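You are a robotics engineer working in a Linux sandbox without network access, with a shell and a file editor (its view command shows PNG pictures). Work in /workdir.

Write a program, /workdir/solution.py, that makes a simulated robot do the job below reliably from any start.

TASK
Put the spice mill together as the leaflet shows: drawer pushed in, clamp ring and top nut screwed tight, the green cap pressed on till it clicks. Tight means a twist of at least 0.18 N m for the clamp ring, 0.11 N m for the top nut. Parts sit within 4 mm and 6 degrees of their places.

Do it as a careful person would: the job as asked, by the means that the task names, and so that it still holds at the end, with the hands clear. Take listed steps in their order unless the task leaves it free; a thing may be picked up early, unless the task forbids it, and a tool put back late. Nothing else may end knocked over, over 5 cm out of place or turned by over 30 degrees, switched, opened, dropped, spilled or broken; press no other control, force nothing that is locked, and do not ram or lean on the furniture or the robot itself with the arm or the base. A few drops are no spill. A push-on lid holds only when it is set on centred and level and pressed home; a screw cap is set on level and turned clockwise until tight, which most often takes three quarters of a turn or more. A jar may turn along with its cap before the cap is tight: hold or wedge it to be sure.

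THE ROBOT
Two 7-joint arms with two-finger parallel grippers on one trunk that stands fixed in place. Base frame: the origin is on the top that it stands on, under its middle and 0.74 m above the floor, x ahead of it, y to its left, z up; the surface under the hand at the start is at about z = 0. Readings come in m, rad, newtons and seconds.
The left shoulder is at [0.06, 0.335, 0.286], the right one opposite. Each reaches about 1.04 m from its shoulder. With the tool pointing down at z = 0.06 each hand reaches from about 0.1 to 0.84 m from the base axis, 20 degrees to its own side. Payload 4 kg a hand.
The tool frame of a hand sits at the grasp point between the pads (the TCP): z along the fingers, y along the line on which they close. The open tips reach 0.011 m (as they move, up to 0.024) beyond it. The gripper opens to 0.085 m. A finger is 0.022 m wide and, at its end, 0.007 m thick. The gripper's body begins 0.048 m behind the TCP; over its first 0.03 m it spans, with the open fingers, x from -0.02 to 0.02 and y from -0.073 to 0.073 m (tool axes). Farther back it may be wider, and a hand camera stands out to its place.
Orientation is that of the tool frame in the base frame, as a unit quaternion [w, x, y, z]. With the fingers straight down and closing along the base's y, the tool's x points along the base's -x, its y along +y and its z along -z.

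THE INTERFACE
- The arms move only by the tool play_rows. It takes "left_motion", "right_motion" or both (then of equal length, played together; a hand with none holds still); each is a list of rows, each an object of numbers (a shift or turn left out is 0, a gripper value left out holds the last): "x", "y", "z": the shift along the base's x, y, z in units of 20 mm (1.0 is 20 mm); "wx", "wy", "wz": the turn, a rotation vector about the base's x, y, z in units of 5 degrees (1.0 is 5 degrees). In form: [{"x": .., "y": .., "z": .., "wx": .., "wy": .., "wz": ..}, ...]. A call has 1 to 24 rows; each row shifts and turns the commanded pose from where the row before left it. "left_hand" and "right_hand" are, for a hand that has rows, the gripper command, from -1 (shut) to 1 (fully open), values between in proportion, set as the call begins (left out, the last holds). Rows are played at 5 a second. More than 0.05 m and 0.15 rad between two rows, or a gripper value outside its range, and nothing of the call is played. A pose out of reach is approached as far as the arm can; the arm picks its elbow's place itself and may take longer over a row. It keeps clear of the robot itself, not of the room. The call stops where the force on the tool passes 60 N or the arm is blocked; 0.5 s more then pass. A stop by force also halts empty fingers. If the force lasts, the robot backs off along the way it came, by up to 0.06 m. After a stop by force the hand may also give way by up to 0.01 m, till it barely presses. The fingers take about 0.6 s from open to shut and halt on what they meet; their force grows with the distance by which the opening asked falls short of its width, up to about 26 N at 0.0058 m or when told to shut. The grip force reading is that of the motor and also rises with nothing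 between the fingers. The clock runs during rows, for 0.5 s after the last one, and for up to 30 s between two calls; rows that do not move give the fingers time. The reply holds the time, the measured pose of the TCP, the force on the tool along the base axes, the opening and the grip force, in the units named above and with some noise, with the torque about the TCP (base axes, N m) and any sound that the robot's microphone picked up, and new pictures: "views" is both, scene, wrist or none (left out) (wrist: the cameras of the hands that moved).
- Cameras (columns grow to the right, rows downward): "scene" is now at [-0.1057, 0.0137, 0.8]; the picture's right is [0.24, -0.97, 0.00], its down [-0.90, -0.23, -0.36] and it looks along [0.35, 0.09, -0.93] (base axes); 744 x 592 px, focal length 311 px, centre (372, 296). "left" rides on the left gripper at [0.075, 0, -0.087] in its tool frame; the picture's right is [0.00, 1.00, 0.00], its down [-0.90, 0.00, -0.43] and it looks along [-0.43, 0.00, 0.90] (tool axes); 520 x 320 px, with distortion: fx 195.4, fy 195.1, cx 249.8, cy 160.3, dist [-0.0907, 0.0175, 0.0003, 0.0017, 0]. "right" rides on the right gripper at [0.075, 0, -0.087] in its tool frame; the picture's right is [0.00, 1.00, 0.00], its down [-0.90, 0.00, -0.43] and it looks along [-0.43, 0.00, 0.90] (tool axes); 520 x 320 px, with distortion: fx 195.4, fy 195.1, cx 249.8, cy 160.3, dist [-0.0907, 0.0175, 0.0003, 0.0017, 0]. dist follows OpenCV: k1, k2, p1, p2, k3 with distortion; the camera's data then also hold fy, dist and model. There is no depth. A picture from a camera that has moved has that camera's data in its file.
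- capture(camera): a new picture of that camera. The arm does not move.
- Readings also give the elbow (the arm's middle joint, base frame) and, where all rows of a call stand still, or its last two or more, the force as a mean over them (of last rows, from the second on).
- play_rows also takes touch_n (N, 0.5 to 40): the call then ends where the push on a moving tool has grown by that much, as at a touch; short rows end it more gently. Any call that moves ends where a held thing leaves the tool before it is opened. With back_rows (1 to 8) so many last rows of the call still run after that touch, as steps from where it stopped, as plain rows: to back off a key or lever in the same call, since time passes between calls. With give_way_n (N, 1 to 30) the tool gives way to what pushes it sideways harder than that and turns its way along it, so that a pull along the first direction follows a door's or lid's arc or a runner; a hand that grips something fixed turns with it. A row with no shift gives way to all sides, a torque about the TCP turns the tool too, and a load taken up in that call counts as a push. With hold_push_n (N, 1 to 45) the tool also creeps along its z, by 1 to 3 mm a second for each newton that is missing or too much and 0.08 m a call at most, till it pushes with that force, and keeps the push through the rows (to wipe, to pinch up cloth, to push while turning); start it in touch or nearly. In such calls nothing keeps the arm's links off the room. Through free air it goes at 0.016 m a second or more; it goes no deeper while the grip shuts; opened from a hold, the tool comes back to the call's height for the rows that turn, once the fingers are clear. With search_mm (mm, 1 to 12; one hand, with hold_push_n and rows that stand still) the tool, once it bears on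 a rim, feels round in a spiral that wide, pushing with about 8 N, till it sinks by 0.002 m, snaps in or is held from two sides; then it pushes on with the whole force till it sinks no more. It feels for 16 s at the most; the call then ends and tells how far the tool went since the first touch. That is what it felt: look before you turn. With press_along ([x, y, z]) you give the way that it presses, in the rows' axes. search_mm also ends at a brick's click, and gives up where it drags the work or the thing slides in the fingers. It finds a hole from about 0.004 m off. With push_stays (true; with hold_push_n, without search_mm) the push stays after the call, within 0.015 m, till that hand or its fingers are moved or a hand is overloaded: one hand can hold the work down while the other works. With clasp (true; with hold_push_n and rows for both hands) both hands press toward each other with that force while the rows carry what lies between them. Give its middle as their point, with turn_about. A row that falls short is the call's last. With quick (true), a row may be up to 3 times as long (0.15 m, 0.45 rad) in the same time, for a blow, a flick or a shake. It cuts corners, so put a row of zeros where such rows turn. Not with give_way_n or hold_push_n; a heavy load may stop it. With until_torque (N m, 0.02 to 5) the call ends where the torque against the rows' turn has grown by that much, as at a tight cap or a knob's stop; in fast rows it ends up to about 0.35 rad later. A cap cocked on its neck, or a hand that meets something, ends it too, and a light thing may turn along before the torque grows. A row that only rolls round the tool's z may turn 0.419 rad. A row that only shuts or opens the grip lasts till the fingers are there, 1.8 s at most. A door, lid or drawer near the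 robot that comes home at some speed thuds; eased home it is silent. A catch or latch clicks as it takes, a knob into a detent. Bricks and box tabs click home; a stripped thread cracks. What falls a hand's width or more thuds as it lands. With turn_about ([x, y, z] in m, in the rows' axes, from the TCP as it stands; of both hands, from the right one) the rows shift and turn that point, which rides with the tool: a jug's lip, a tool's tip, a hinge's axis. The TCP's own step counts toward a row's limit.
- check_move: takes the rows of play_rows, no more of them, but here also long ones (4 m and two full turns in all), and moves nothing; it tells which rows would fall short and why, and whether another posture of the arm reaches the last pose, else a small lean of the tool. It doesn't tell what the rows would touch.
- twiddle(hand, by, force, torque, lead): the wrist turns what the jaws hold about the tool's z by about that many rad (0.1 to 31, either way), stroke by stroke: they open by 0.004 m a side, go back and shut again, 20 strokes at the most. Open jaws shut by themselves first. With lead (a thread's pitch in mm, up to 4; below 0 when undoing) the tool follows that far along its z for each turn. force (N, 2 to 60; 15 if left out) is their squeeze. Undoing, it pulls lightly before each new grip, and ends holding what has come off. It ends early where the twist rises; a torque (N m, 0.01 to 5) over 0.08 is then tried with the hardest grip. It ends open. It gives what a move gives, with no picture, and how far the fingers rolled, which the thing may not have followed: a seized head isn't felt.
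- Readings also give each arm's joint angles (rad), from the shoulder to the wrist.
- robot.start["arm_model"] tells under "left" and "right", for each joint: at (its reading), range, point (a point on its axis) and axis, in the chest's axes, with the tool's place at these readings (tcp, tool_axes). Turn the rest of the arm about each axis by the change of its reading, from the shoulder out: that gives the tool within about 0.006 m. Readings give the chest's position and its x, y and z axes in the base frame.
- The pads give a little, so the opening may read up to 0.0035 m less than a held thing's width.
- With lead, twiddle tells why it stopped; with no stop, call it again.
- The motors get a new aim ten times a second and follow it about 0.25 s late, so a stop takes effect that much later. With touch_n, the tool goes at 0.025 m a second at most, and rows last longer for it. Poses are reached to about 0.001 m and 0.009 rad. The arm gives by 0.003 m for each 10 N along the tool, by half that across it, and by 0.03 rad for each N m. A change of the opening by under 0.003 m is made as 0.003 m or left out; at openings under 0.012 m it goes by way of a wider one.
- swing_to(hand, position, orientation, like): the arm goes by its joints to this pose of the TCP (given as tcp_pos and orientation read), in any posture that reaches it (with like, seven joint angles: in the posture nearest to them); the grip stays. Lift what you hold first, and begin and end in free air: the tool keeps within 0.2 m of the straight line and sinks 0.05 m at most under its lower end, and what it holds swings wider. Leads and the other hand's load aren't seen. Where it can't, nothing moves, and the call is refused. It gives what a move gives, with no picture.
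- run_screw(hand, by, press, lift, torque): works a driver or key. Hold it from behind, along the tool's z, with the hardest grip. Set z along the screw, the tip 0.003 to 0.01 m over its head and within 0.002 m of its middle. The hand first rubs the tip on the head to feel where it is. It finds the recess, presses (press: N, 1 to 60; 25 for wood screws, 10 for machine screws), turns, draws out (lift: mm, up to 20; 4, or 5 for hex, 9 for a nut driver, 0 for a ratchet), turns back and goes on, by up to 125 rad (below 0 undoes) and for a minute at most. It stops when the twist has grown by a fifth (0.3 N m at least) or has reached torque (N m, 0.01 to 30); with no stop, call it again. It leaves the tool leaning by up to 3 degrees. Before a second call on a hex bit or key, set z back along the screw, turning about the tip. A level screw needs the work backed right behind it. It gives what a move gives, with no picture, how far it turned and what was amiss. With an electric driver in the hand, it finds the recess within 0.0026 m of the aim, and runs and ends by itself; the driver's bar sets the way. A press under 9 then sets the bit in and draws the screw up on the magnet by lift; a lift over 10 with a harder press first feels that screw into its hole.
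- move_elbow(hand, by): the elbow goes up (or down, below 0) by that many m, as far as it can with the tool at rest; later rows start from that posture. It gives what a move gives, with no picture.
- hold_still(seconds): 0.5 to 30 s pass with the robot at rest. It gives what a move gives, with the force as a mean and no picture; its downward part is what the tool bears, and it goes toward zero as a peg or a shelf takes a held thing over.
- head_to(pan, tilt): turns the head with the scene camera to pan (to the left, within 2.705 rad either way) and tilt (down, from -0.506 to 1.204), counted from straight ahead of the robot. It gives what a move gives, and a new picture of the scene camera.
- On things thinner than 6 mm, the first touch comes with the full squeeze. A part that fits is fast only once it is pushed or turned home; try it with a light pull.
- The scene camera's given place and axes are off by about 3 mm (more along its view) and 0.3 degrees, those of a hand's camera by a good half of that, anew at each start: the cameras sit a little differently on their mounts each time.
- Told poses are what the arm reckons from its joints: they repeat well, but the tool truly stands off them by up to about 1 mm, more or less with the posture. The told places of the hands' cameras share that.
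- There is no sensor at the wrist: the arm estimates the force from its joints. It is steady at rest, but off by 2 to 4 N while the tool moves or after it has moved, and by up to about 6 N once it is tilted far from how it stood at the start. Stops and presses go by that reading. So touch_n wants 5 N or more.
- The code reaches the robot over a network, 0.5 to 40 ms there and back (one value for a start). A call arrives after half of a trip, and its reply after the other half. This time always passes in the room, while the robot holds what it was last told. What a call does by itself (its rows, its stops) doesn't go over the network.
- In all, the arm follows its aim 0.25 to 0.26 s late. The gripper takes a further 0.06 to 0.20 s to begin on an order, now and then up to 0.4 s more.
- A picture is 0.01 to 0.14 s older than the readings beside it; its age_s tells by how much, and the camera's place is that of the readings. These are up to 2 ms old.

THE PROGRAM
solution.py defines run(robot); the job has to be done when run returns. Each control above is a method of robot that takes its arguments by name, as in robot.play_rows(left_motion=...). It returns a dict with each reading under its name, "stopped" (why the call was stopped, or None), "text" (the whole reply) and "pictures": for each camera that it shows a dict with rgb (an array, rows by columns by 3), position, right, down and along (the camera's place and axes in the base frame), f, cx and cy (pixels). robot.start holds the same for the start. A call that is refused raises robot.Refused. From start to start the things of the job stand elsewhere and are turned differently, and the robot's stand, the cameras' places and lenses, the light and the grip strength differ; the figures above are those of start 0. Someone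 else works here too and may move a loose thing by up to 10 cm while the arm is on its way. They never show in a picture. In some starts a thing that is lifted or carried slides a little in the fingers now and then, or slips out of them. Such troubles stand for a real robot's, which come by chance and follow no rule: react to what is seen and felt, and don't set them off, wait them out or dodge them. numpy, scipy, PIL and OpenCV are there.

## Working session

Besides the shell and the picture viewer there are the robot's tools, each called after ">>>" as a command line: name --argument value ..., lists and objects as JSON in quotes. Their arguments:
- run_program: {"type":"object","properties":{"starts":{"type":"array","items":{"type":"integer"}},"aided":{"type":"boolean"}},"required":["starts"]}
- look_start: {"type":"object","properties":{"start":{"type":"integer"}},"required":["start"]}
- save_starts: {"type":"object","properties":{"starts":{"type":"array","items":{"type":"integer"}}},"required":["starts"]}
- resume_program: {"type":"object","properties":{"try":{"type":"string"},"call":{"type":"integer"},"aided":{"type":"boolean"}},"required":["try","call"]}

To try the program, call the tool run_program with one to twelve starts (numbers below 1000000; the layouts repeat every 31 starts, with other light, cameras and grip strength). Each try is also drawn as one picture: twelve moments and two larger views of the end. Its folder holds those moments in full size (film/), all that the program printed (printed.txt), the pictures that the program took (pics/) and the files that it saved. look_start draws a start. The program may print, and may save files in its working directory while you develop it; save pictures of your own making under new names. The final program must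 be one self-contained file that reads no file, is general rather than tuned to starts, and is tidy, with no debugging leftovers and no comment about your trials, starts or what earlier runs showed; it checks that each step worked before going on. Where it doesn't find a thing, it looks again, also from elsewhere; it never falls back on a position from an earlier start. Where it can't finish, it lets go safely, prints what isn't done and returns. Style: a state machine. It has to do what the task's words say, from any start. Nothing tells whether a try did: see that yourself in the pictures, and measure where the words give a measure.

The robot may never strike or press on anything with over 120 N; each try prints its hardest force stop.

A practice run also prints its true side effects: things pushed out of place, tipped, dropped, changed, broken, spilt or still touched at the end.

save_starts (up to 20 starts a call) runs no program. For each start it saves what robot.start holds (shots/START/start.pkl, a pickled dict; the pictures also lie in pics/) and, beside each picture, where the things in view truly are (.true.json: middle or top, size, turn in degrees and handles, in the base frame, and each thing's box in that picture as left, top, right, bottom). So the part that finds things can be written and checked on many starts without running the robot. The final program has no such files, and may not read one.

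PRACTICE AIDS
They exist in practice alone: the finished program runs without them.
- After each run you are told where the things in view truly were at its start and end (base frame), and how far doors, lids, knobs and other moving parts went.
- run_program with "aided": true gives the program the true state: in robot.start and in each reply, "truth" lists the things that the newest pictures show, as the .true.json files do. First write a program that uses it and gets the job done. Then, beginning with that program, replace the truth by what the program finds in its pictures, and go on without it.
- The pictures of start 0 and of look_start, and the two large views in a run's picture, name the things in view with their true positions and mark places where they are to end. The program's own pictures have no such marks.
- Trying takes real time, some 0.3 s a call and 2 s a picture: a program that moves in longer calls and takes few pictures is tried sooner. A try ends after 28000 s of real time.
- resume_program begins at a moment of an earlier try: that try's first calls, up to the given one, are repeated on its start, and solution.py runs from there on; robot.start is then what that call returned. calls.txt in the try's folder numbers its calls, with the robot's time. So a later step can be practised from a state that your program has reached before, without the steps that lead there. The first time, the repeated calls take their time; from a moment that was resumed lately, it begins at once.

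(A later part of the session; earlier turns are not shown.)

```bash
cd /workdir && ls -la . src && wc -l src/*.py *.py && cat src/a_geom.py src/b_parts.py
```

```text
.:
total 172
drwxr-xr-x  7 agent agent  4096 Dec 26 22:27 .
drwxr-xr-x 22 root  root   4096 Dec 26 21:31 ..
-rw-r--r--  1 agent agent  3785 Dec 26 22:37 dbg.py
-rw-r--r--  1 agent agent  2108 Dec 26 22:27 dev.py
-rw-r--r--  1 agent agent   753 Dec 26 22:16 dv1.py
-rw-r--r--  1 agent agent   952 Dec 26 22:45 ex.py
-rw-r--r--  1 agent agent   466 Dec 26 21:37 ex1.py
-rw-r--r--  1 agent agent   475 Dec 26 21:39 ex2.py
-rw-r--r--  1 agent agent  1790 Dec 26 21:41 ex3.py
-rw-r--r--  1 agent agent  2612 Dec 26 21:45 ex4.py
-rw-r--r--  1 agent agent  2505 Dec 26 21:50 ex5.py
-rw-r--r--  1 agent agent  1687 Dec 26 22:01 ex6.py
-rw-r--r--  1 agent agent  3873 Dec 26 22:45 exlib.py
-rw-r--r--  1 agent agent   795 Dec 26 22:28 fake.py
-rw-r--r--  1 agent agent  3240 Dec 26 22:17 fitdim.py
-rw-r--r--  1 agent agent  1390 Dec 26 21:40 kin0.py
-rw-r--r--  1 agent agent  2033 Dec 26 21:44 lib0.py
-rwxr-xr-x  1 agent agent   147 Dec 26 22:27 mk
drwxr-xr-x  2 agent agent  4096 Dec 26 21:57 pics
drwxr-xr-x 23 agent agent  4096 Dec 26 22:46 runs
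drwxr-xr-x 18 agent agent  4096 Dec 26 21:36 shots
-rw-r--r--  1 agent agent 59504 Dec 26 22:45 solution.py
drwxr-xr-x  2 agent agent  4096 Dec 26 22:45 src
drwxr-xr-x  3 agent agent  4096 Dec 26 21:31 start0
-rw-r--r--  1 agent agent   589 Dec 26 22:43 t.py
-rw-r--r--  1 agent agent   420 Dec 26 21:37 tab.py
-rw-r--r--  1 agent agent   483 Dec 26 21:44 v1.py
-rw-r--r--  1 agent agent  2360 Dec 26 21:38 vis0.py

src:
total 72
drwxr-xr-x 2 agent agent  4096 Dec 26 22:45 .
drwxr-xr-x 7 agent agent  4096 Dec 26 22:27 ..
-rw-r--r-- 1 agent agent  8950 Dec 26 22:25 a_geom.py
-rw-r--r-- 1 agent agent  4418 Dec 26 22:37 b_parts.py
-rw-r--r-- 1 agent agent  7991 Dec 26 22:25 c_view.py
-rw-r--r-- 1 agent agent  8560 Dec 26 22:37 e_arm.py
-rw-r--r-- 1 agent agent 14255 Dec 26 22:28 f_plan.py
-rw-r--r-- 1 agent agent  6720 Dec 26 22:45 g_skills.py
   250 src/a_geom.py
    97 src/b_parts.py
   162 src/c_view.py
   184 src/e_arm.py
   282 src/f_plan.py
   149 src/g_skills.py
    56 dbg.py
    30 dev.py
    16 dv1.py
    12 ex.py
    12 ex1.py
    13 ex2.py
    29 ex3.py
    46 ex4.py
    47 ex5.py
    25 ex6.py
    65 exlib.py
    15 fake.py
    52 fitdim.py
    28 kin0.py
    41 lib0.py
  1257 solution.py
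     7 t.py
    10 tab.py
    11 v1.py
    44 vis0.py
  2940 total
import functools
import itertools
from dataclasses import dataclass
from enum import Enum, auto

import cv2
import numpy as np
from scipy import ndimage
from scipy.spatial.transform import Rotation

# ----------------------------------------------------------------------------
# Geometry
# ----------------------------------------------------------------------------

MM = 1e-3
EX, EY, EZ = np.eye(3)


def unit(v):
    v = np.asarray(v, float)
    return v / (np.linalg.norm(v, axis=-1, keepdims=True) + 1e-12)


def turn(vector):
    return Rotation.from_rotvec(np.array(vector, float)).as_matrix()


def about(axis, degrees):
    return turn(unit(axis) * np.radians(degrees))


def turn_between(start, end):
    """The rotation vector that takes one orientation to another."""
    return Rotation.from_matrix(end @ start.T).as_rotvec()


def angle(a, b):
    return float(np.degrees(np.arccos(np.clip(unit(a) @ unit(b), -1, 1))))


def wrap(degrees, period=360.0):
    return (degrees + period / 2) % period - period / 2


def heading(degrees):
    return about(EZ, degrees) @ EX


def bearing(v):
    return float(np.degrees(np.arctan2(v[1], v[0])))


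def frame(z, x):
    """The orientation with this z axis whose x axis lies nearest to x."""
    z = unit(z)
    x = np.asarray(x, float) - z * (z @ x)
    if np.linalg.norm(x) < 1e-6:
        return frame(z, np.roll(z, 1) + [0.1, 0.2, 0.3])
    x = unit(x)
    return np.column_stack([x, np.cross(z, x), z])


def swung(a, b):
    """The shortest rotation that takes direction a to direction b."""
    return turn(unit(np.cross(a, b)) * np.radians(angle(a, b)))


def level(v):
    return np.asarray(v) * [1, 1, 0]


def length(v):
    return float(np.linalg.norm(v))


class Pose:
    """A place and an orientation; `a @ b` chains poses, `a(points)` maps points."""

    def __init__(self, p=(0, 0, 0), R=None):
        self.p = np.array(p, float)
        self.R = np.eye(3) if R is None else np.array(R, float)

    def __matmul__(self, other):
        return Pose(self(other.p), self.R @ other.R)

    def __call__(self, points):
        return np.asarray(points) @ self.R.T + self.p

    @property
    def inv(self):
        return Pose(-self.p @ self.R, self.R.T)

    @property
    def z(self):
        return self.R[:, 2]

    @property
    def yaw(self):
        return bearing(self.R[:, 0])

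    @property
    def tilt(self):
        return angle(self.z, EZ)

    def shifted(self, shift):
        return Pose(self.p + shift, self.R)

    def turned(self, rotation, pivot):
        return Pose(rotation @ (self.p - pivot) + pivot, rotation @ self.R)


# ----------------------------------------------------------------------------
# Solids and the edges that a camera sees of them (sizes are given in mm)
# ----------------------------------------------------------------------------


def along_line(a, b, spacing):
    n = max(1, int(round(np.linalg.norm(b - a) / spacing)))
    points = a + np.outer((np.arange(n) + 0.5) / n, b - a)
    return points, np.tile(unit(b - a), (n, 1))


class Block:
    def __init__(self, xs, ys, zs):
        self.span = np.sort(np.array([xs, ys, zs], float)) * MM
        self.middle = self.span.mean(1)
        self.half = self.span[:, 1] - self.middle
        self.corners = np.array(list(itertools.product(*self.span)))
        self.lines = [(self.corners[i], self.corners[i | bit])
                      for bit in (1, 2, 4) for i in range(8) if not i & bit]

    def distance(self, points):
        d = np.abs(points - self.middle) - self.half
        return np.maximum(np.maximum(d[..., 0], d[..., 1]), d[..., 2])

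    def creases(self, spacing):
        return [along_line(a, b, spacing) for a, b in self.lines]

    def contours(self, eye, spacing):
        return []


class Lathe:
    """A turned solid, from its anticlockwise outline of (radius, height)."""

    CELL = 0.25 * MM

    def __init__(self, outline, at=(0, 0, 0), axis=EZ):
        self.outline = np.array(outline, float) * MM
        self.pose = Pose(np.array(at) * MM, frame(axis, EX))
        self.back = self.pose.inv
        self.origin = np.array([0, self.outline[:, 1].min() - 4 * MM])
        cells = (self.outline - self.origin) / self.CELL
        size = cells.max(0).astype(int) + 17
        filled = np.zeros(size[::-1], np.uint8)
        cv2.fillPoly(filled, [np.round(cells).astype(np.int32)], 1)
        self.field = self.CELL * (ndimage.distance_transform_edt(1 - filled)
                                  - np.maximum(ndimage.distance_transform_edt(filled) - 1, 0))

    def distance(self, points):
        local = self.back(points)
        r = np.hypot(local[..., 0], local[..., 1]) / self.CELL
        z = (local[..., 2] - self.origin[1]) / self.CELL
        j = np.clip(r + 0.5, 0, self.field.shape[1] - 1).astype(int)
        i = np.clip(z + 0.5, 0, self.field.shape[0] - 1).astype(int)
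        return self.field[i, j] + self.CELL * np.maximum(np.hypot(r - j, z - i) - 1, 0)

    def creases(self, spacing):
        rings = []
        for r, z in self.outline[self.outline[:, 0] > 0]:
            a = np.linspace(0, 2 * np.pi, max(6, int(2 * np.pi * r / spacing)), endpoint=False)
            c, s = np.cos(a), np.sin(a)
            rings.append((self.pose(np.column_stack([r * c, r * s, z + 0 * a])),
                          np.column_stack([-s, c, 0 * a]) @ self.pose.R.T))
        return rings

    def contours(self, eye, spacing):
        eye = self.back(eye)
        far, towards = np.hypot(eye[0], eye[1]) + 1e-9, np.arctan2(eye[1], eye[0])
        lines = []
        for (r0, z0), (r1, z1) in zip(self.outline, np.roll(self.outline, -1, 0)):
            if z1 - z0 < 1.5 * MM:
                continue
            cosine = (r0 + (r1 - r0) / (z1 - z0) * (eye[2] - z0)) / far
            if abs(cosine) < 1:
                for a in towards + np.arccos(cosine) * np.array([-1, 1]):
                    ends = self.pose([[r * np.cos(a), r * np.sin(a), z] for r, z in ((r0, z0), (r1, z1))])
                    lines.append(along_line(*ends, spacing))
        return lines


class Shape:
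    """A rigid thing made of solids."""

    def __init__(self, *solids):
        self.solids = solids
        self.crease_cache = {}
        self.points = self.creases(4 * MM)[0]
        self.low, self.high = self.points.min(0), self.points.max(0)
        self.middle = (self.low + self.high) / 2
        self.radius = float(np.linalg.norm(self.points - self.middle, axis=1).max())

    def distance(self, points):
        return np.min([solid.distance(points) for solid in self.solids], axis=0)

    def gap(self, points, most):
        """The least distance to these points, as far as it is under `most`."""
        near = points[((points > self.low - most) & (points < self.high + most)).all(1)]
        return min(most, self.distance(near).min()) if len(near) else most

    def creases(self, spacing):
        if spacing not in self.crease_cache:
            pieces = [piece for solid in self.solids for piece in solid.creases(spacing)]
            self.crease_cache[spacing] = [np.vstack(part) for part in zip(*pieces)]
        return self.crease_cache[spacing]

    def hides(self, points, eye):
        """Which points, in its own frame, this thing covers as seen from the eye."""
        rays = unit(eye - points)
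        nearest = np.einsum('ij,ij->i', self.middle - points, rays)
        miss = np.linalg.norm(points + rays * nearest[:, None] - self.middle, axis=1)
        gone = np.maximum(nearest - self.radius, 0.6 * MM)
        hidden = np.zeros(len(points), bool)
        live = np.flatnonzero(miss < self.radius)
        steps = np.arange(8)
        stride = np.full(len(points), 0.5 * MM)
        while len(live):
            t = gone[live, None] + stride[live, None] * steps
            depth = self.distance(points[live, None] + t[..., None] * rays[live, None])
            hidden[live] = (depth < -0.2 * MM).any(1)
            gone[live] = t[:, -1] + np.maximum(depth[:, -1], stride[live])
            stride[live] = np.minimum(stride[live] * 2, 3 * MM)
            live = live[~hidden[live] & (gone[live] < nearest[live] + self.radius)]
        return hidden

    def edges(self, eye, spacing):
        """Points and tangents, in its own frame, of the edges in sight from the eye."""
        spacing = 2.0 ** (round(2 * np.log2(spacing)) / 2)
        pieces = [self.creases(spacing)] + [c for s in self.solids for c in s.contours(eye, spacing)]
        points, tangents = (np.vstack(part) for part in zip(*pieces))
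        seen = ~self.hides(points, eye)
        return points[seen], tangents[seen]


def gap_between(shape, pose, other, other_pose, most):
    relation = other_pose.inv @ pose
    middle = relation(shape.middle)
    if length(middle - np.clip(middle, other.low, other.high)) > shape.radius + most:
        return most
    return min(other.gap(relation(shape.points), most), shape.gap(relation.inv(other.points), most))


# ----------------------------------------------------------------------------
# The mill's parts, each with its origin under its axis
# ----------------------------------------------------------------------------


def ring(bore, radius, height):
    return Shape(Lathe([(bore, 0), (radius, 0), (radius, height), (bore, height)]))


BOX = Shape(Block((-64, 64), (-64, 64), (0, 8)), Block((-60, 60), (-60, 60), (52, 66)),
            Block((-54, -43.5), (-54, 54), (8, 52)), Block((43.5, 54), (-54, 54), (8, 52)),
            Block((-54, 54), (44, 54), (8, 52)),
            Lathe([(18.8, 66), (22.5, 66), (22.5, 82), (18.8, 82)]))
DRAWER = Shape(Block((-49, 49), (-40, -33.6), (0, 40)), Block((-36.5, 36.5), (-33.6, 55.7), (0, 4)),
               Block((-41.2, -36.5), (-33.6, 60.5), (0, 36)), Block((36.5, 41.2), (-33.6, 60.5), (0, 36)),
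               Block((-41.2, 41.2), (55.7, 60.5), (0, 36)),
               Lathe([(0, 0), (3.5, 0), (3.5, 10.5), (8.4, 10.5), (8.4, 19.5), (0, 19.5)], (0, -40, 21), -EY))
BURR = ring(14.4, 18, 22)
CLAMP = Shape(Lathe([(23, 0), (27, 0), (27, 16), (15, 16), (15, 13), (23, 13)]))
SPINDLE = Shape(Lathe([(0, 0), (2.8, 0), (2.8, 10), (11.5, 10), (11.5, 14), (7, 32), (5.5, 32), (5.5, 104.5),
                       (3.9, 104.5), (3.9, 113.5), (2.9, 113.5), (2.9, 131), (0, 131)]))
HOPPER = Shape(Lathe([(28, 0), (30.6, 0), (30.6, 6.5), (47, 37.5), (47, 46), (44.2, 46), (44.2, 37),
                      (15.3, 7.7), (15.3, 6), (28, 6)]))
LID = Shape(Lathe([(5.9, 0), (43, 0), (43, 4.5), (48, 4.5), (48, 10), (14, 10), (14, 24), (5.9, 24)]))
WASHER = ring(6.1, 12, 8)
CRANK = Shape(Lathe([(3.8, 0), (11.5, 0), (11.5, 11), (3.8, 11)]), Block((8, 55), (-7.1, 7.1), (0, 5.5)),
              Lathe([(0, 0), (10.5, 0), (10.5, 10), (3.2, 10), (3.2, 46), (0, 46)], (61.5, 0, 0)))
COLLAR = ring(3.5, 10, 8)
NUT = Shape(Lathe([(3, 0), (14, 0), (14, 12.5), (10, 17), (0, 17), (0, 12), (3, 12)]))
KNOB = ring(4, 13, 26)
CAP = Shape(Lathe([(3.2, 0), (8, 0), (8, 11), (6, 13), (0, 13), (0, 9), (3.2, 9)]))
HOLDER = ring(9, 15, 20)
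BOARD = Shape(Block((-140, 140), (-420, 420), (0, 12)))
BOARD_TOP = BOARD.high[2]
LEAFLET = Shape(Block((-3, 0), (-210, 210), (0, 300)))


@dataclass(frozen=True)
class Handle:
    """A stretch of a part that the pads can take, between two heights (mm).

    It is round, or with `wall` a wall whose faces look that way (degrees).
    """
    width: float
    low: float
    high: float
    at: tuple = (0, 0)
    wall: float = None

    def point(self, height):
        return np.array([*self.at, height]) * MM


@dataclass(eq=False)
class Part:
    name: str
    shape: Shape
    handles: list
    seat: tuple = (0, 0, 0)
    round: bool = True
    reversible: bool = False
    spare_handles: int = 0
    pose: Pose = None
    fitted: bool = False

    @property
    def middle(self):
        return self.pose(self.shape.middle)

    @property
    def fitting_handles(self):
        return self.handles[:len(self.handles) - self.spare_handles]


def mill_parts():
    """The parts in the leaflet's order, each with its seat in the box's frame (mm)."""
    rim = [Handle(2.8, 38, 46, tuple(45.6 * heading(a)[:2]), a) for a in range(0, 360, 15)]
    walls = [Handle(6.4, 31, 40, (0, -36.8), 90), Handle(4.7, 20, 36, (0, 58.1), 90),
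             Handle(4.7, 20, 36, (38.8, 5), 0), Handle(4.7, 20, 36, (-38.8, 5), 0)]
    return [
        Part('box', BOX, [Handle(45, 68, 82)], round=False),
        Part('drawer', DRAWER, walls, (0, -20.4, 10), round=False, spare_handles=3),
        Part('burr ring', BURR, [Handle(36, 15, 22)], (0, 0, 66), reversible=True),
        Part('clamp ring', CLAMP, [Handle(54, 2, 16)], (0, 0, 75)),
        Part('spindle', SPINDLE, [Handle(11, 80, 104)], (0, 0, 56)),
        Part('hopper', HOPPER, rim, (0, 0, 85)),
        Part('lid', LID, [Handle(28, 12, 24)], (0, 0, 126.5)),
        Part('thrust washer', WASHER, [Handle(24, 1.2, 8)], (0, 0, 150.5), reversible=True),
        Part('crank', CRANK, [Handle(23, 1.5, 11), Handle(6.4, 22, 46, (61.5, 0))], (0, 0, 160.5), round=False,
             spare_handles=1),
        Part('lock collar', COLLAR, [Handle(20, 1.2, 8)], (0, 0, 171.5), reversible=True),
        Part('top nut', NUT, [Handle(28, 1.5, 12.5)], (0, 0, 179.5)),
        Part('knob', KNOB, [Handle(26, 8, 26)], (61.5, 0, 170.5), reversible=True),
        Part('cap', CAP, [Handle(16, 1.5, 11)], (61.5, 0, 197.5)),
    ]
```

```bash
cd /workdir && cat src/c_view.py src/e_arm.py
```

```text
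# ----------------------------------------------------------------------------
# Pictures and fitting shapes to them
# ----------------------------------------------------------------------------

INDEPENDENT_EDGES = 60


class View:
    """A picture with its camera's pose, and the things known to be in its way."""

    def __init__(self, picture, camera=None):
        self.rgb = cv2.GaussianBlur(np.asarray(picture['rgb'], np.float32), (0, 0), 0.6)
        self.size = np.array(self.rgb.shape[1::-1])
        self.camera = camera or told_camera(picture)
        self.focal = np.array([picture['f'], picture.get('fy', picture['f'])])
        self.centre = np.array([picture['cx'], picture['cy']])
        self.dist = np.asarray(picture.get('dist', np.zeros(5)), float)
        self.clear = np.ones(self.rgb.shape[:2], bool)
        self.screens = []
        self.tool = None
        self.directions = None

    def pixels(self, points):
        local = (np.asarray(points) - self.camera.p) @ self.camera.R
        depth = np.maximum(local[..., 2], 1e-4)
        x, y = np.clip(local[..., 0] / depth, -3, 3), np.clip(local[..., 1] / depth, -3, 3)
        k1, k2, p1, p2, k3 = self.dist
        r2 = x * x + y * y
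        scale = 1 + r2 * (k1 + r2 * (k2 + r2 * k3))
        bent = np.stack([x * scale + 2 * p1 * x * y + p2 * (r2 + 2 * x * x),
                         y * scale + p1 * (r2 + 2 * y * y) + 2 * p2 * x * y], -1)
        return bent * self.focal + self.centre

    def mask(self, bodies):
        """Leaves out what these convex bodies, each given by its corners, cover."""
        covered = np.zeros(self.clear.shape, np.uint8)
        for corners in bodies:
            cv2.fillConvexPoly(covered, cv2.convexHull(np.round(self.pixels(corners)).astype(np.int32)), 1)
        self.clear &= cv2.dilate(covered, np.ones((3, 3), np.uint8)) == 0

    def shows(self, uv, border=2):
        inside = ((uv >= border) & (uv <= self.size - 1 - border)).all(-1)
        return inside & self.lookup(self.clear, uv)

    def lookup(self, image, uv):
        cell = np.clip(uv + 0.5, 0, self.size - 1).astype(int)
        return image[cell[..., 1], cell[..., 0]]

    def sample(self, uv, image=None):
        uv = np.asarray(uv, np.float32)
        return cv2.remap(self.rgb if image is None else image, uv[..., 0], uv[..., 1],
                         cv2.INTER_LINEAR, borderMode=cv2.BORDER_REPLICATE)

    def metres_per_pixel(self, point):
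        return float(np.linalg.norm(point - self.camera.p) / self.focal[0])

    def unscreened(self, points):
        free = np.ones(len(points), bool)
        for shape, pose in self.screens:
            back = pose.inv
            free &= ~shape.hides(back(points), back(self.camera.p))
        return free

    def edges(self, shape, pose, pitch=2.5):
        """The shape's edges that this picture should show, about `pitch` pixels apart."""
        middle = pose(shape.middle)
        spacing = max(pitch * self.metres_per_pixel(middle), shape.radius / 30)
        points, tangents = shape.edges(pose.inv(self.camera.p), spacing)
        placed = pose(points)
        keep = self.shows(self.pixels(placed)) & self.unscreened(placed)
        return points[keep], tangents[keep]

    def normals(self, points, tangents):
        uv = self.pixels(points)
        run = unit(self.pixels(points + 0.1 * MM * tangents) - uv)
        return uv, np.column_stack([-run[:, 1], run[:, 0]])

    def nearest_edges(self, uv, normals, reach):
        """For each pixel, how far along its normal the likeliest edge lies, and how clear it is."""
        offsets = np.arange(-np.ceil(2 * reach) - 1.5, np.ceil(2 * reach) + 1.6, 0.5)
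        line = uv[:, None] + offsets[:, None] * normals[:, None]
        side = np.column_stack([normals[:, 1], -normals[:, 0]])[:, None]
        profile = (self.sample(line - side) + self.sample(line) + self.sample(line + side)) / 3
        slope = np.linalg.norm(profile[:, 2:] - profile[:, :-2], axis=2)
        contrast = slope / (profile[:, 1:-1].mean(2) + 40)
        before, here, after = slope[:, :-2], slope[:, 1:-1], slope[:, 2:]
        clarity = contrast[:, 1:-1] ** 2 / (contrast[:, 1:-1] ** 2 + 0.06 ** 2)
        clarity *= (here >= before) & (here > after)
        places = offsets[2:-2] + 0.25 * (after - before) / np.maximum(2 * here - before - after, 1e-6)
        best = np.argmax(clarity * np.exp(-0.5 * (offsets[2:-2] / reach) ** 2), axis=1)
        rows = np.arange(len(uv))
        return np.where(clarity[rows, best] > 0, places[rows, best], 0), clarity[rows, best]

    def agreement(self, uv, normals):
        """How well the picture's gradients line up with these normals, from -1 to 1."""
        if self.directions is None:
            gx, gy = (cv2.Sobel(self.rgb, cv2.CV_32F, *d, scale=1 / 8) for d in ((1, 0), (0, 1)))
            xx, yy, xy = (gx * gx).sum(2), (gy * gy).sum(2), (gx * gy).sum(2)
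            norm = xx + yy + (0.05 * (self.rgb.mean(2) + 40)) ** 2
            self.directions = np.dstack([xx - yy, 2 * xy]) * (self.clear / norm)[..., None]
        found = self.lookup(self.directions, uv)
        nx, ny = normals[..., 0], normals[..., 1]
        return found[..., 0] * (nx * nx - ny * ny) + found[..., 1] * 2 * nx * ny


def told_camera(picture):
    axes = np.column_stack([picture['right'], picture['down'], picture['along']])
    return Pose(picture['position'], Rotation.from_matrix(axes).as_matrix())


def freedom(shift, degrees, axes=None):
    """How far a fit may stray: mm along and degrees about each of these axes."""
    axes = np.eye(3) if axes is None else axes
    spread = np.concatenate([np.broadcast_to(shift, 3) * MM, np.radians(np.broadcast_to(degrees, 3))])
    return np.kron(np.eye(2), axes.T) / spread[:, None]


@dataclass
class Fit:
    pose: Pose
    support: float = 0.0
    samples: int = 0


def fit_shape(shape, guess, views, prior, reaches=(3, 2, 1.2, 0.8), carriers=None):
    """Pulls a shape's edges onto those in the views, held back by the prior.

    With carriers, the pose is counted from each view's own carrier (the hand that holds the thing).
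    """
    pose, support, count = guess, 0.0, 0
    carriers = carriers or [Pose()] * len(views)
    for stage, reach in enumerate(reaches):
        if stage % 2 == 0:
            edges = [view.edges(shape, carrier @ pose) for view, carrier in zip(views, carriers)]
        middle = pose(shape.middle)
        rows, gaps, weights, shares = [], [], [], []
        for view, carrier, (points, tangents) in zip(views, carriers, edges):
            if len(points) < 4:
                continue
            placed = carrier(pose(points))
            uv, normals = view.normals(placed, tangents @ (carrier.R @ pose.R).T)
            gap, clarity = view.nearest_edges(uv, normals, reach)
            pull = np.column_stack([((view.pixels(placed + 0.1 * MM * axis) - uv) * normals).sum(1)
                                    for axis in carrier.R.T]) / (0.1 * MM)
            rows.append(np.hstack([pull, np.cross(pose(points) - middle, pull)]))
            gaps.append(gap)
            weights.append(clarity)
            shares.append(np.full(len(gap), min(1, INDEPENDENT_EDGES / len(gap))))
        if not rows:
            return Fit(guess)
        rows, gaps, weights = np.vstack(rows), np.concatenate(gaps), np.concatenate(weights)
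        strayed = np.concatenate([middle - guess(shape.middle), turn_between(guess.R, pose.R)])
        step = np.zeros(6)
        for _ in range(4):
            trust = np.concatenate(shares) * weights / (1 + ((gaps - rows @ step) / (0.6 * reach)) ** 2) ** 2
            step = np.linalg.solve(rows.T @ (rows * trust[:, None]) + prior.T @ prior,
                                   rows.T @ (trust * gaps) - prior.T @ prior @ strayed)
        pose = pose.turned(turn(step[3:]), middle).shifted(step[:3])
        support, count = float(np.mean(weights * np.exp(-0.5 * ((gaps - rows @ step) / 0.7) ** 2))), len(gaps)
    return Fit(pose, support, count)


# ----------------------------------------------------------------------------
# The arms
# ----------------------------------------------------------------------------

UPPER_ARM, FOREARM, WRIST_TO_TCP = 0.421, 0.314, 0.3095
WIDEST = 0.085
MOUNT = Pose([0.075, 0, -0.087], frame([-0.43, 0, 0.9], EY))


def tip_reach(opening):
    """How far the fingertips stand beyond the TCP at this opening."""
    return np.sqrt(0.05715 ** 2 - (opening / 2 - 0.0055) ** 2) - 0.0326


@functools.lru_cache(maxsize=None)
def gripper_shape(millimetres):
    half, tip = millimetres / 2, tip_reach(millimetres * MM) / MM
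    blocks = [Block((-22, 22), (-38, 38), (-90, -56)), Block((-42, 42), (-42, 42), (-330, -92)),
              Block((42, 92), (-16, 16), (-112, -73))]
    for side in (1, -1):
        blocks += [Block((-11, 11), (side * half, side * (half + 7)), (tip - 37.5, tip)),
                   Block((-9, 9), (side * (half + 7), side * (half + 14)), (tip - 38, tip - 5)),
                   Block((-20, 20), (side * (half / 2 + 5), side * (half + 31)), (-50, tip - 38)),
                   Block((-20, 20), (side * 8, side * max(half + 31, 62)), (-92, -50))]
    return Shape(*blocks)


def gripper(opening):
    """The hand with its wrist and camera, in the tool's frame."""
    return gripper_shape(int(round(min(opening, WIDEST) / MM)))


class Hand:
    """One arm: its latest readings, the pose that it was told, and what it can reach."""

    def __init__(self, name, start):
        self.name = name
        self.side = 1 if name == 'left' else -1
        self.shoulder = np.add(start['arm_model'][name]['point'][1], start['chest position'])
        self.mount = MOUNT
        self.load = None
        self.read(start)
        self.aim, self.sure = self.pose, True

    def read(self, reply):
        w, x, y, z = reply[self.name + '_orientation']
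        self.pose = Pose(reply[self.name + '_tcp_pos'], Rotation.from_quat([x, y, z, w]).as_matrix())
        self.force = np.array(reply[self.name + '_contact_force'])
        self.moment = np.array(reply[self.name + '_moment'])
        self.opening = reply[self.name + '_opening']
        self.joints = np.array(reply[self.name + '_joint angles'])
        self.elbow = np.array(reply[self.name + '_elbow'])

    def posture(self, p, z):
        """Elbow, wrist and the elbow's axis for a tool at p pointing along z, with the elbow up."""
        wrist = p - WRIST_TO_TCP * z
        span = np.linalg.norm(wrist - self.shoulder)
        out = (wrist - self.shoulder) / span
        hinge = unit(np.cross(EZ, out))
        run = (UPPER_ARM ** 2 - FOREARM ** 2 + span ** 2) / (2 * span)
        rise = np.sqrt(max(UPPER_ARM ** 2 - run ** 2, 0))
        return self.shoulder + run * out + rise * np.cross(out, hinge), wrist, hinge

    def unrolled(self, p, z):
        """The tool's orientation with the wrist in the middle of its roll."""
        elbow, wrist, hinge = self.posture(p, z)
        y = -swung(wrist - elbow, z) @ hinge
        return np.column_stack([np.cross(y, z), y, z])

    def roll(self, pose):
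        return bearing(self.unrolled(pose.p, pose.z).T @ pose.R[:, 0])

    def strain(self, pose, roll=True):
        """How near a pose is to the arm's limits: 0 is easy, over 1 is out of reach."""
        elbow, wrist, hinge = self.posture(pose.p, pose.z)
        span = np.linalg.norm(wrist - self.shoulder)
        outward = wrist - self.shoulder
        if np.hypot(*outward[:2]) < 0.12 or abs(bearing(outward)) > 125:
            return 2.0
        return max(0.0, (0.30 - span) / 0.047, (span - 0.64) / 0.07,
                   (angle(wrist - elbow, pose.z) - 90) / 20, (abs(self.roll(pose)) - 100) / 42 if roll else 0)

    def straight(self, start, end, stride=0.045, sweep=0.14):
        """Poses on the straight way from start to end, one for each row."""
        spin = turn_between(start.R, end.R)
        n = int(np.ceil(max(np.linalg.norm(end.p - start.p) / stride, np.linalg.norm(spin) / sweep, 1e-3)))
        return [Pose(start.p + (end.p - start.p) * k / n, turn(spin * k / n) @ start.R) for k in range(1, n + 1)]

    def across(self, start, end):
        """Poses from start to end that go round the shoulder and keep the wrist within its roll."""
        joint = self.side * np.degrees(self.joints[6])
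        first = self.roll(start)
        if abs(first) > 145:
            first = joint + wrap(first - joint)
        last = self.roll(end)
        lean = turn_between(np.eye(3), swung(start.z, end.z))
        gaps = [np.hypot(*(pose.p - WRIST_TO_TCP * pose.z - self.shoulder)[:2]) for pose in (start, end)]

        def at(s):
            z = turn(lean * s) @ start.z
            p = start.p + (end.p - start.p) * s
            outward = (p - WRIST_TO_TCP * z - self.shoulder) * [1, 1, 0]
            p = p + unit(outward) * max(0.0, min(*gaps, 0.27) - np.linalg.norm(outward))
            return Pose(p, self.unrolled(p, z) @ about(EZ, first + (last - first) * s))

        for n in itertools.count(len(self.straight(start, end))):
            way = [start] + [at(k / n) for k in range(1, n + 1)]
            if all(np.linalg.norm(b.p - a.p) < 0.048 and np.linalg.norm(turn_between(a.R, b.R)) < 0.147
                   for a, b in zip(way, way[1:])):
                return way[1:]


class Rig:
    """The robot's two arms and its cameras."""

    def __init__(self, robot):
        self.robot = robot
        self.left, self.right = self.hands = Hand('left', robot.start), Hand('right', robot.start)
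        self.reply = robot.start

    def other(self, hand):
        return self.right if hand is self.left else self.left

    def take(self, reply):
        self.reply = reply
        for hand in self.hands:
            hand.read(reply)
        return reply

    def play(self, ways, grips=None, **options):
        """Takes each hand through its list of poses; gives the reason if it was stopped."""
        count = max(len(way) for way in ways.values())
        for first in range(0, count, 24):
            call = dict(options)
            for hand, way in ways.items():
                rows = []
                for k in range(first, min(first + 24, count)):
                    pose = way[min(k, len(way) - 1)]
                    step = np.concatenate([(pose.p - hand.aim.p) / 0.02,
                                           turn_between(hand.aim.R, pose.R) / np.radians(5)])
                    rows.append(dict(zip(('x', 'y', 'z', 'wx', 'wy', 'wz'), np.round(step, 6).tolist())))
                    hand.aim = pose
                call[hand.name + '_motion'] = rows
                if grips and grips.get(hand) is not None and first == 0:
                    call[hand.name + '_hand'] = float(np.clip(2 * grips[hand] / WIDEST - 1, -1, 1))
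            stopped = self.take(self.robot.play_rows(**call))['stopped']
            yielding = 'hold_push_n' in options or 'give_way_n' in options
            for hand in ways:
                if stopped or yielding:
                    hand.aim, hand.sure = hand.pose, False
            if stopped:
                return stopped
        return None

    def move(self, hand, pose, grip=None, stride=0.045, sweep=0.14, **options):
        return self.play({hand: hand.straight(hand.aim, pose, stride, sweep)}, {hand: grip}, **options)

    def touch(self, hand, goal, force, stride=0.005):
        """Goes straight toward the goal till the push grows by this force; gives the reason of any other stop."""
        start, way = hand.aim, unit(goal.p - hand.aim.p)
        stopped = self.move(hand, goal, stride=stride, touch_n=force)
        if stopped and 'as much as was asked' in stopped:
            hand.aim = Pose(start.p + way * (way @ (hand.pose.p - start.p)), goal.R)
            return None
        return stopped

    def twiddle(self, hand, **options):
        reply = self.take(self.robot.twiddle(hand=hand.name, **options))
        hand.aim, hand.sure = hand.pose, False
        return reply

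    def grip(self, hand, opening):
        return self.play({hand: [hand.aim]}, {hand: opening})

    def look(self, hand):
        """A picture from the hand's camera, with the hand's own fingers masked."""
        picture = self.take(self.robot.play_rows(**{hand.name + '_motion': [{}]}, views='wrist'))['pictures'][hand.name]
        tool = Pose(hand.pose.p, told_camera(picture).R @ MOUNT.R.T)
        view = View(picture, tool @ hand.mount)
        view.tool = tool
        view.mask([tool(block.corners) for block in gripper(hand.opening).solids if block.span[2, 1] > -0.065])
        return view
```

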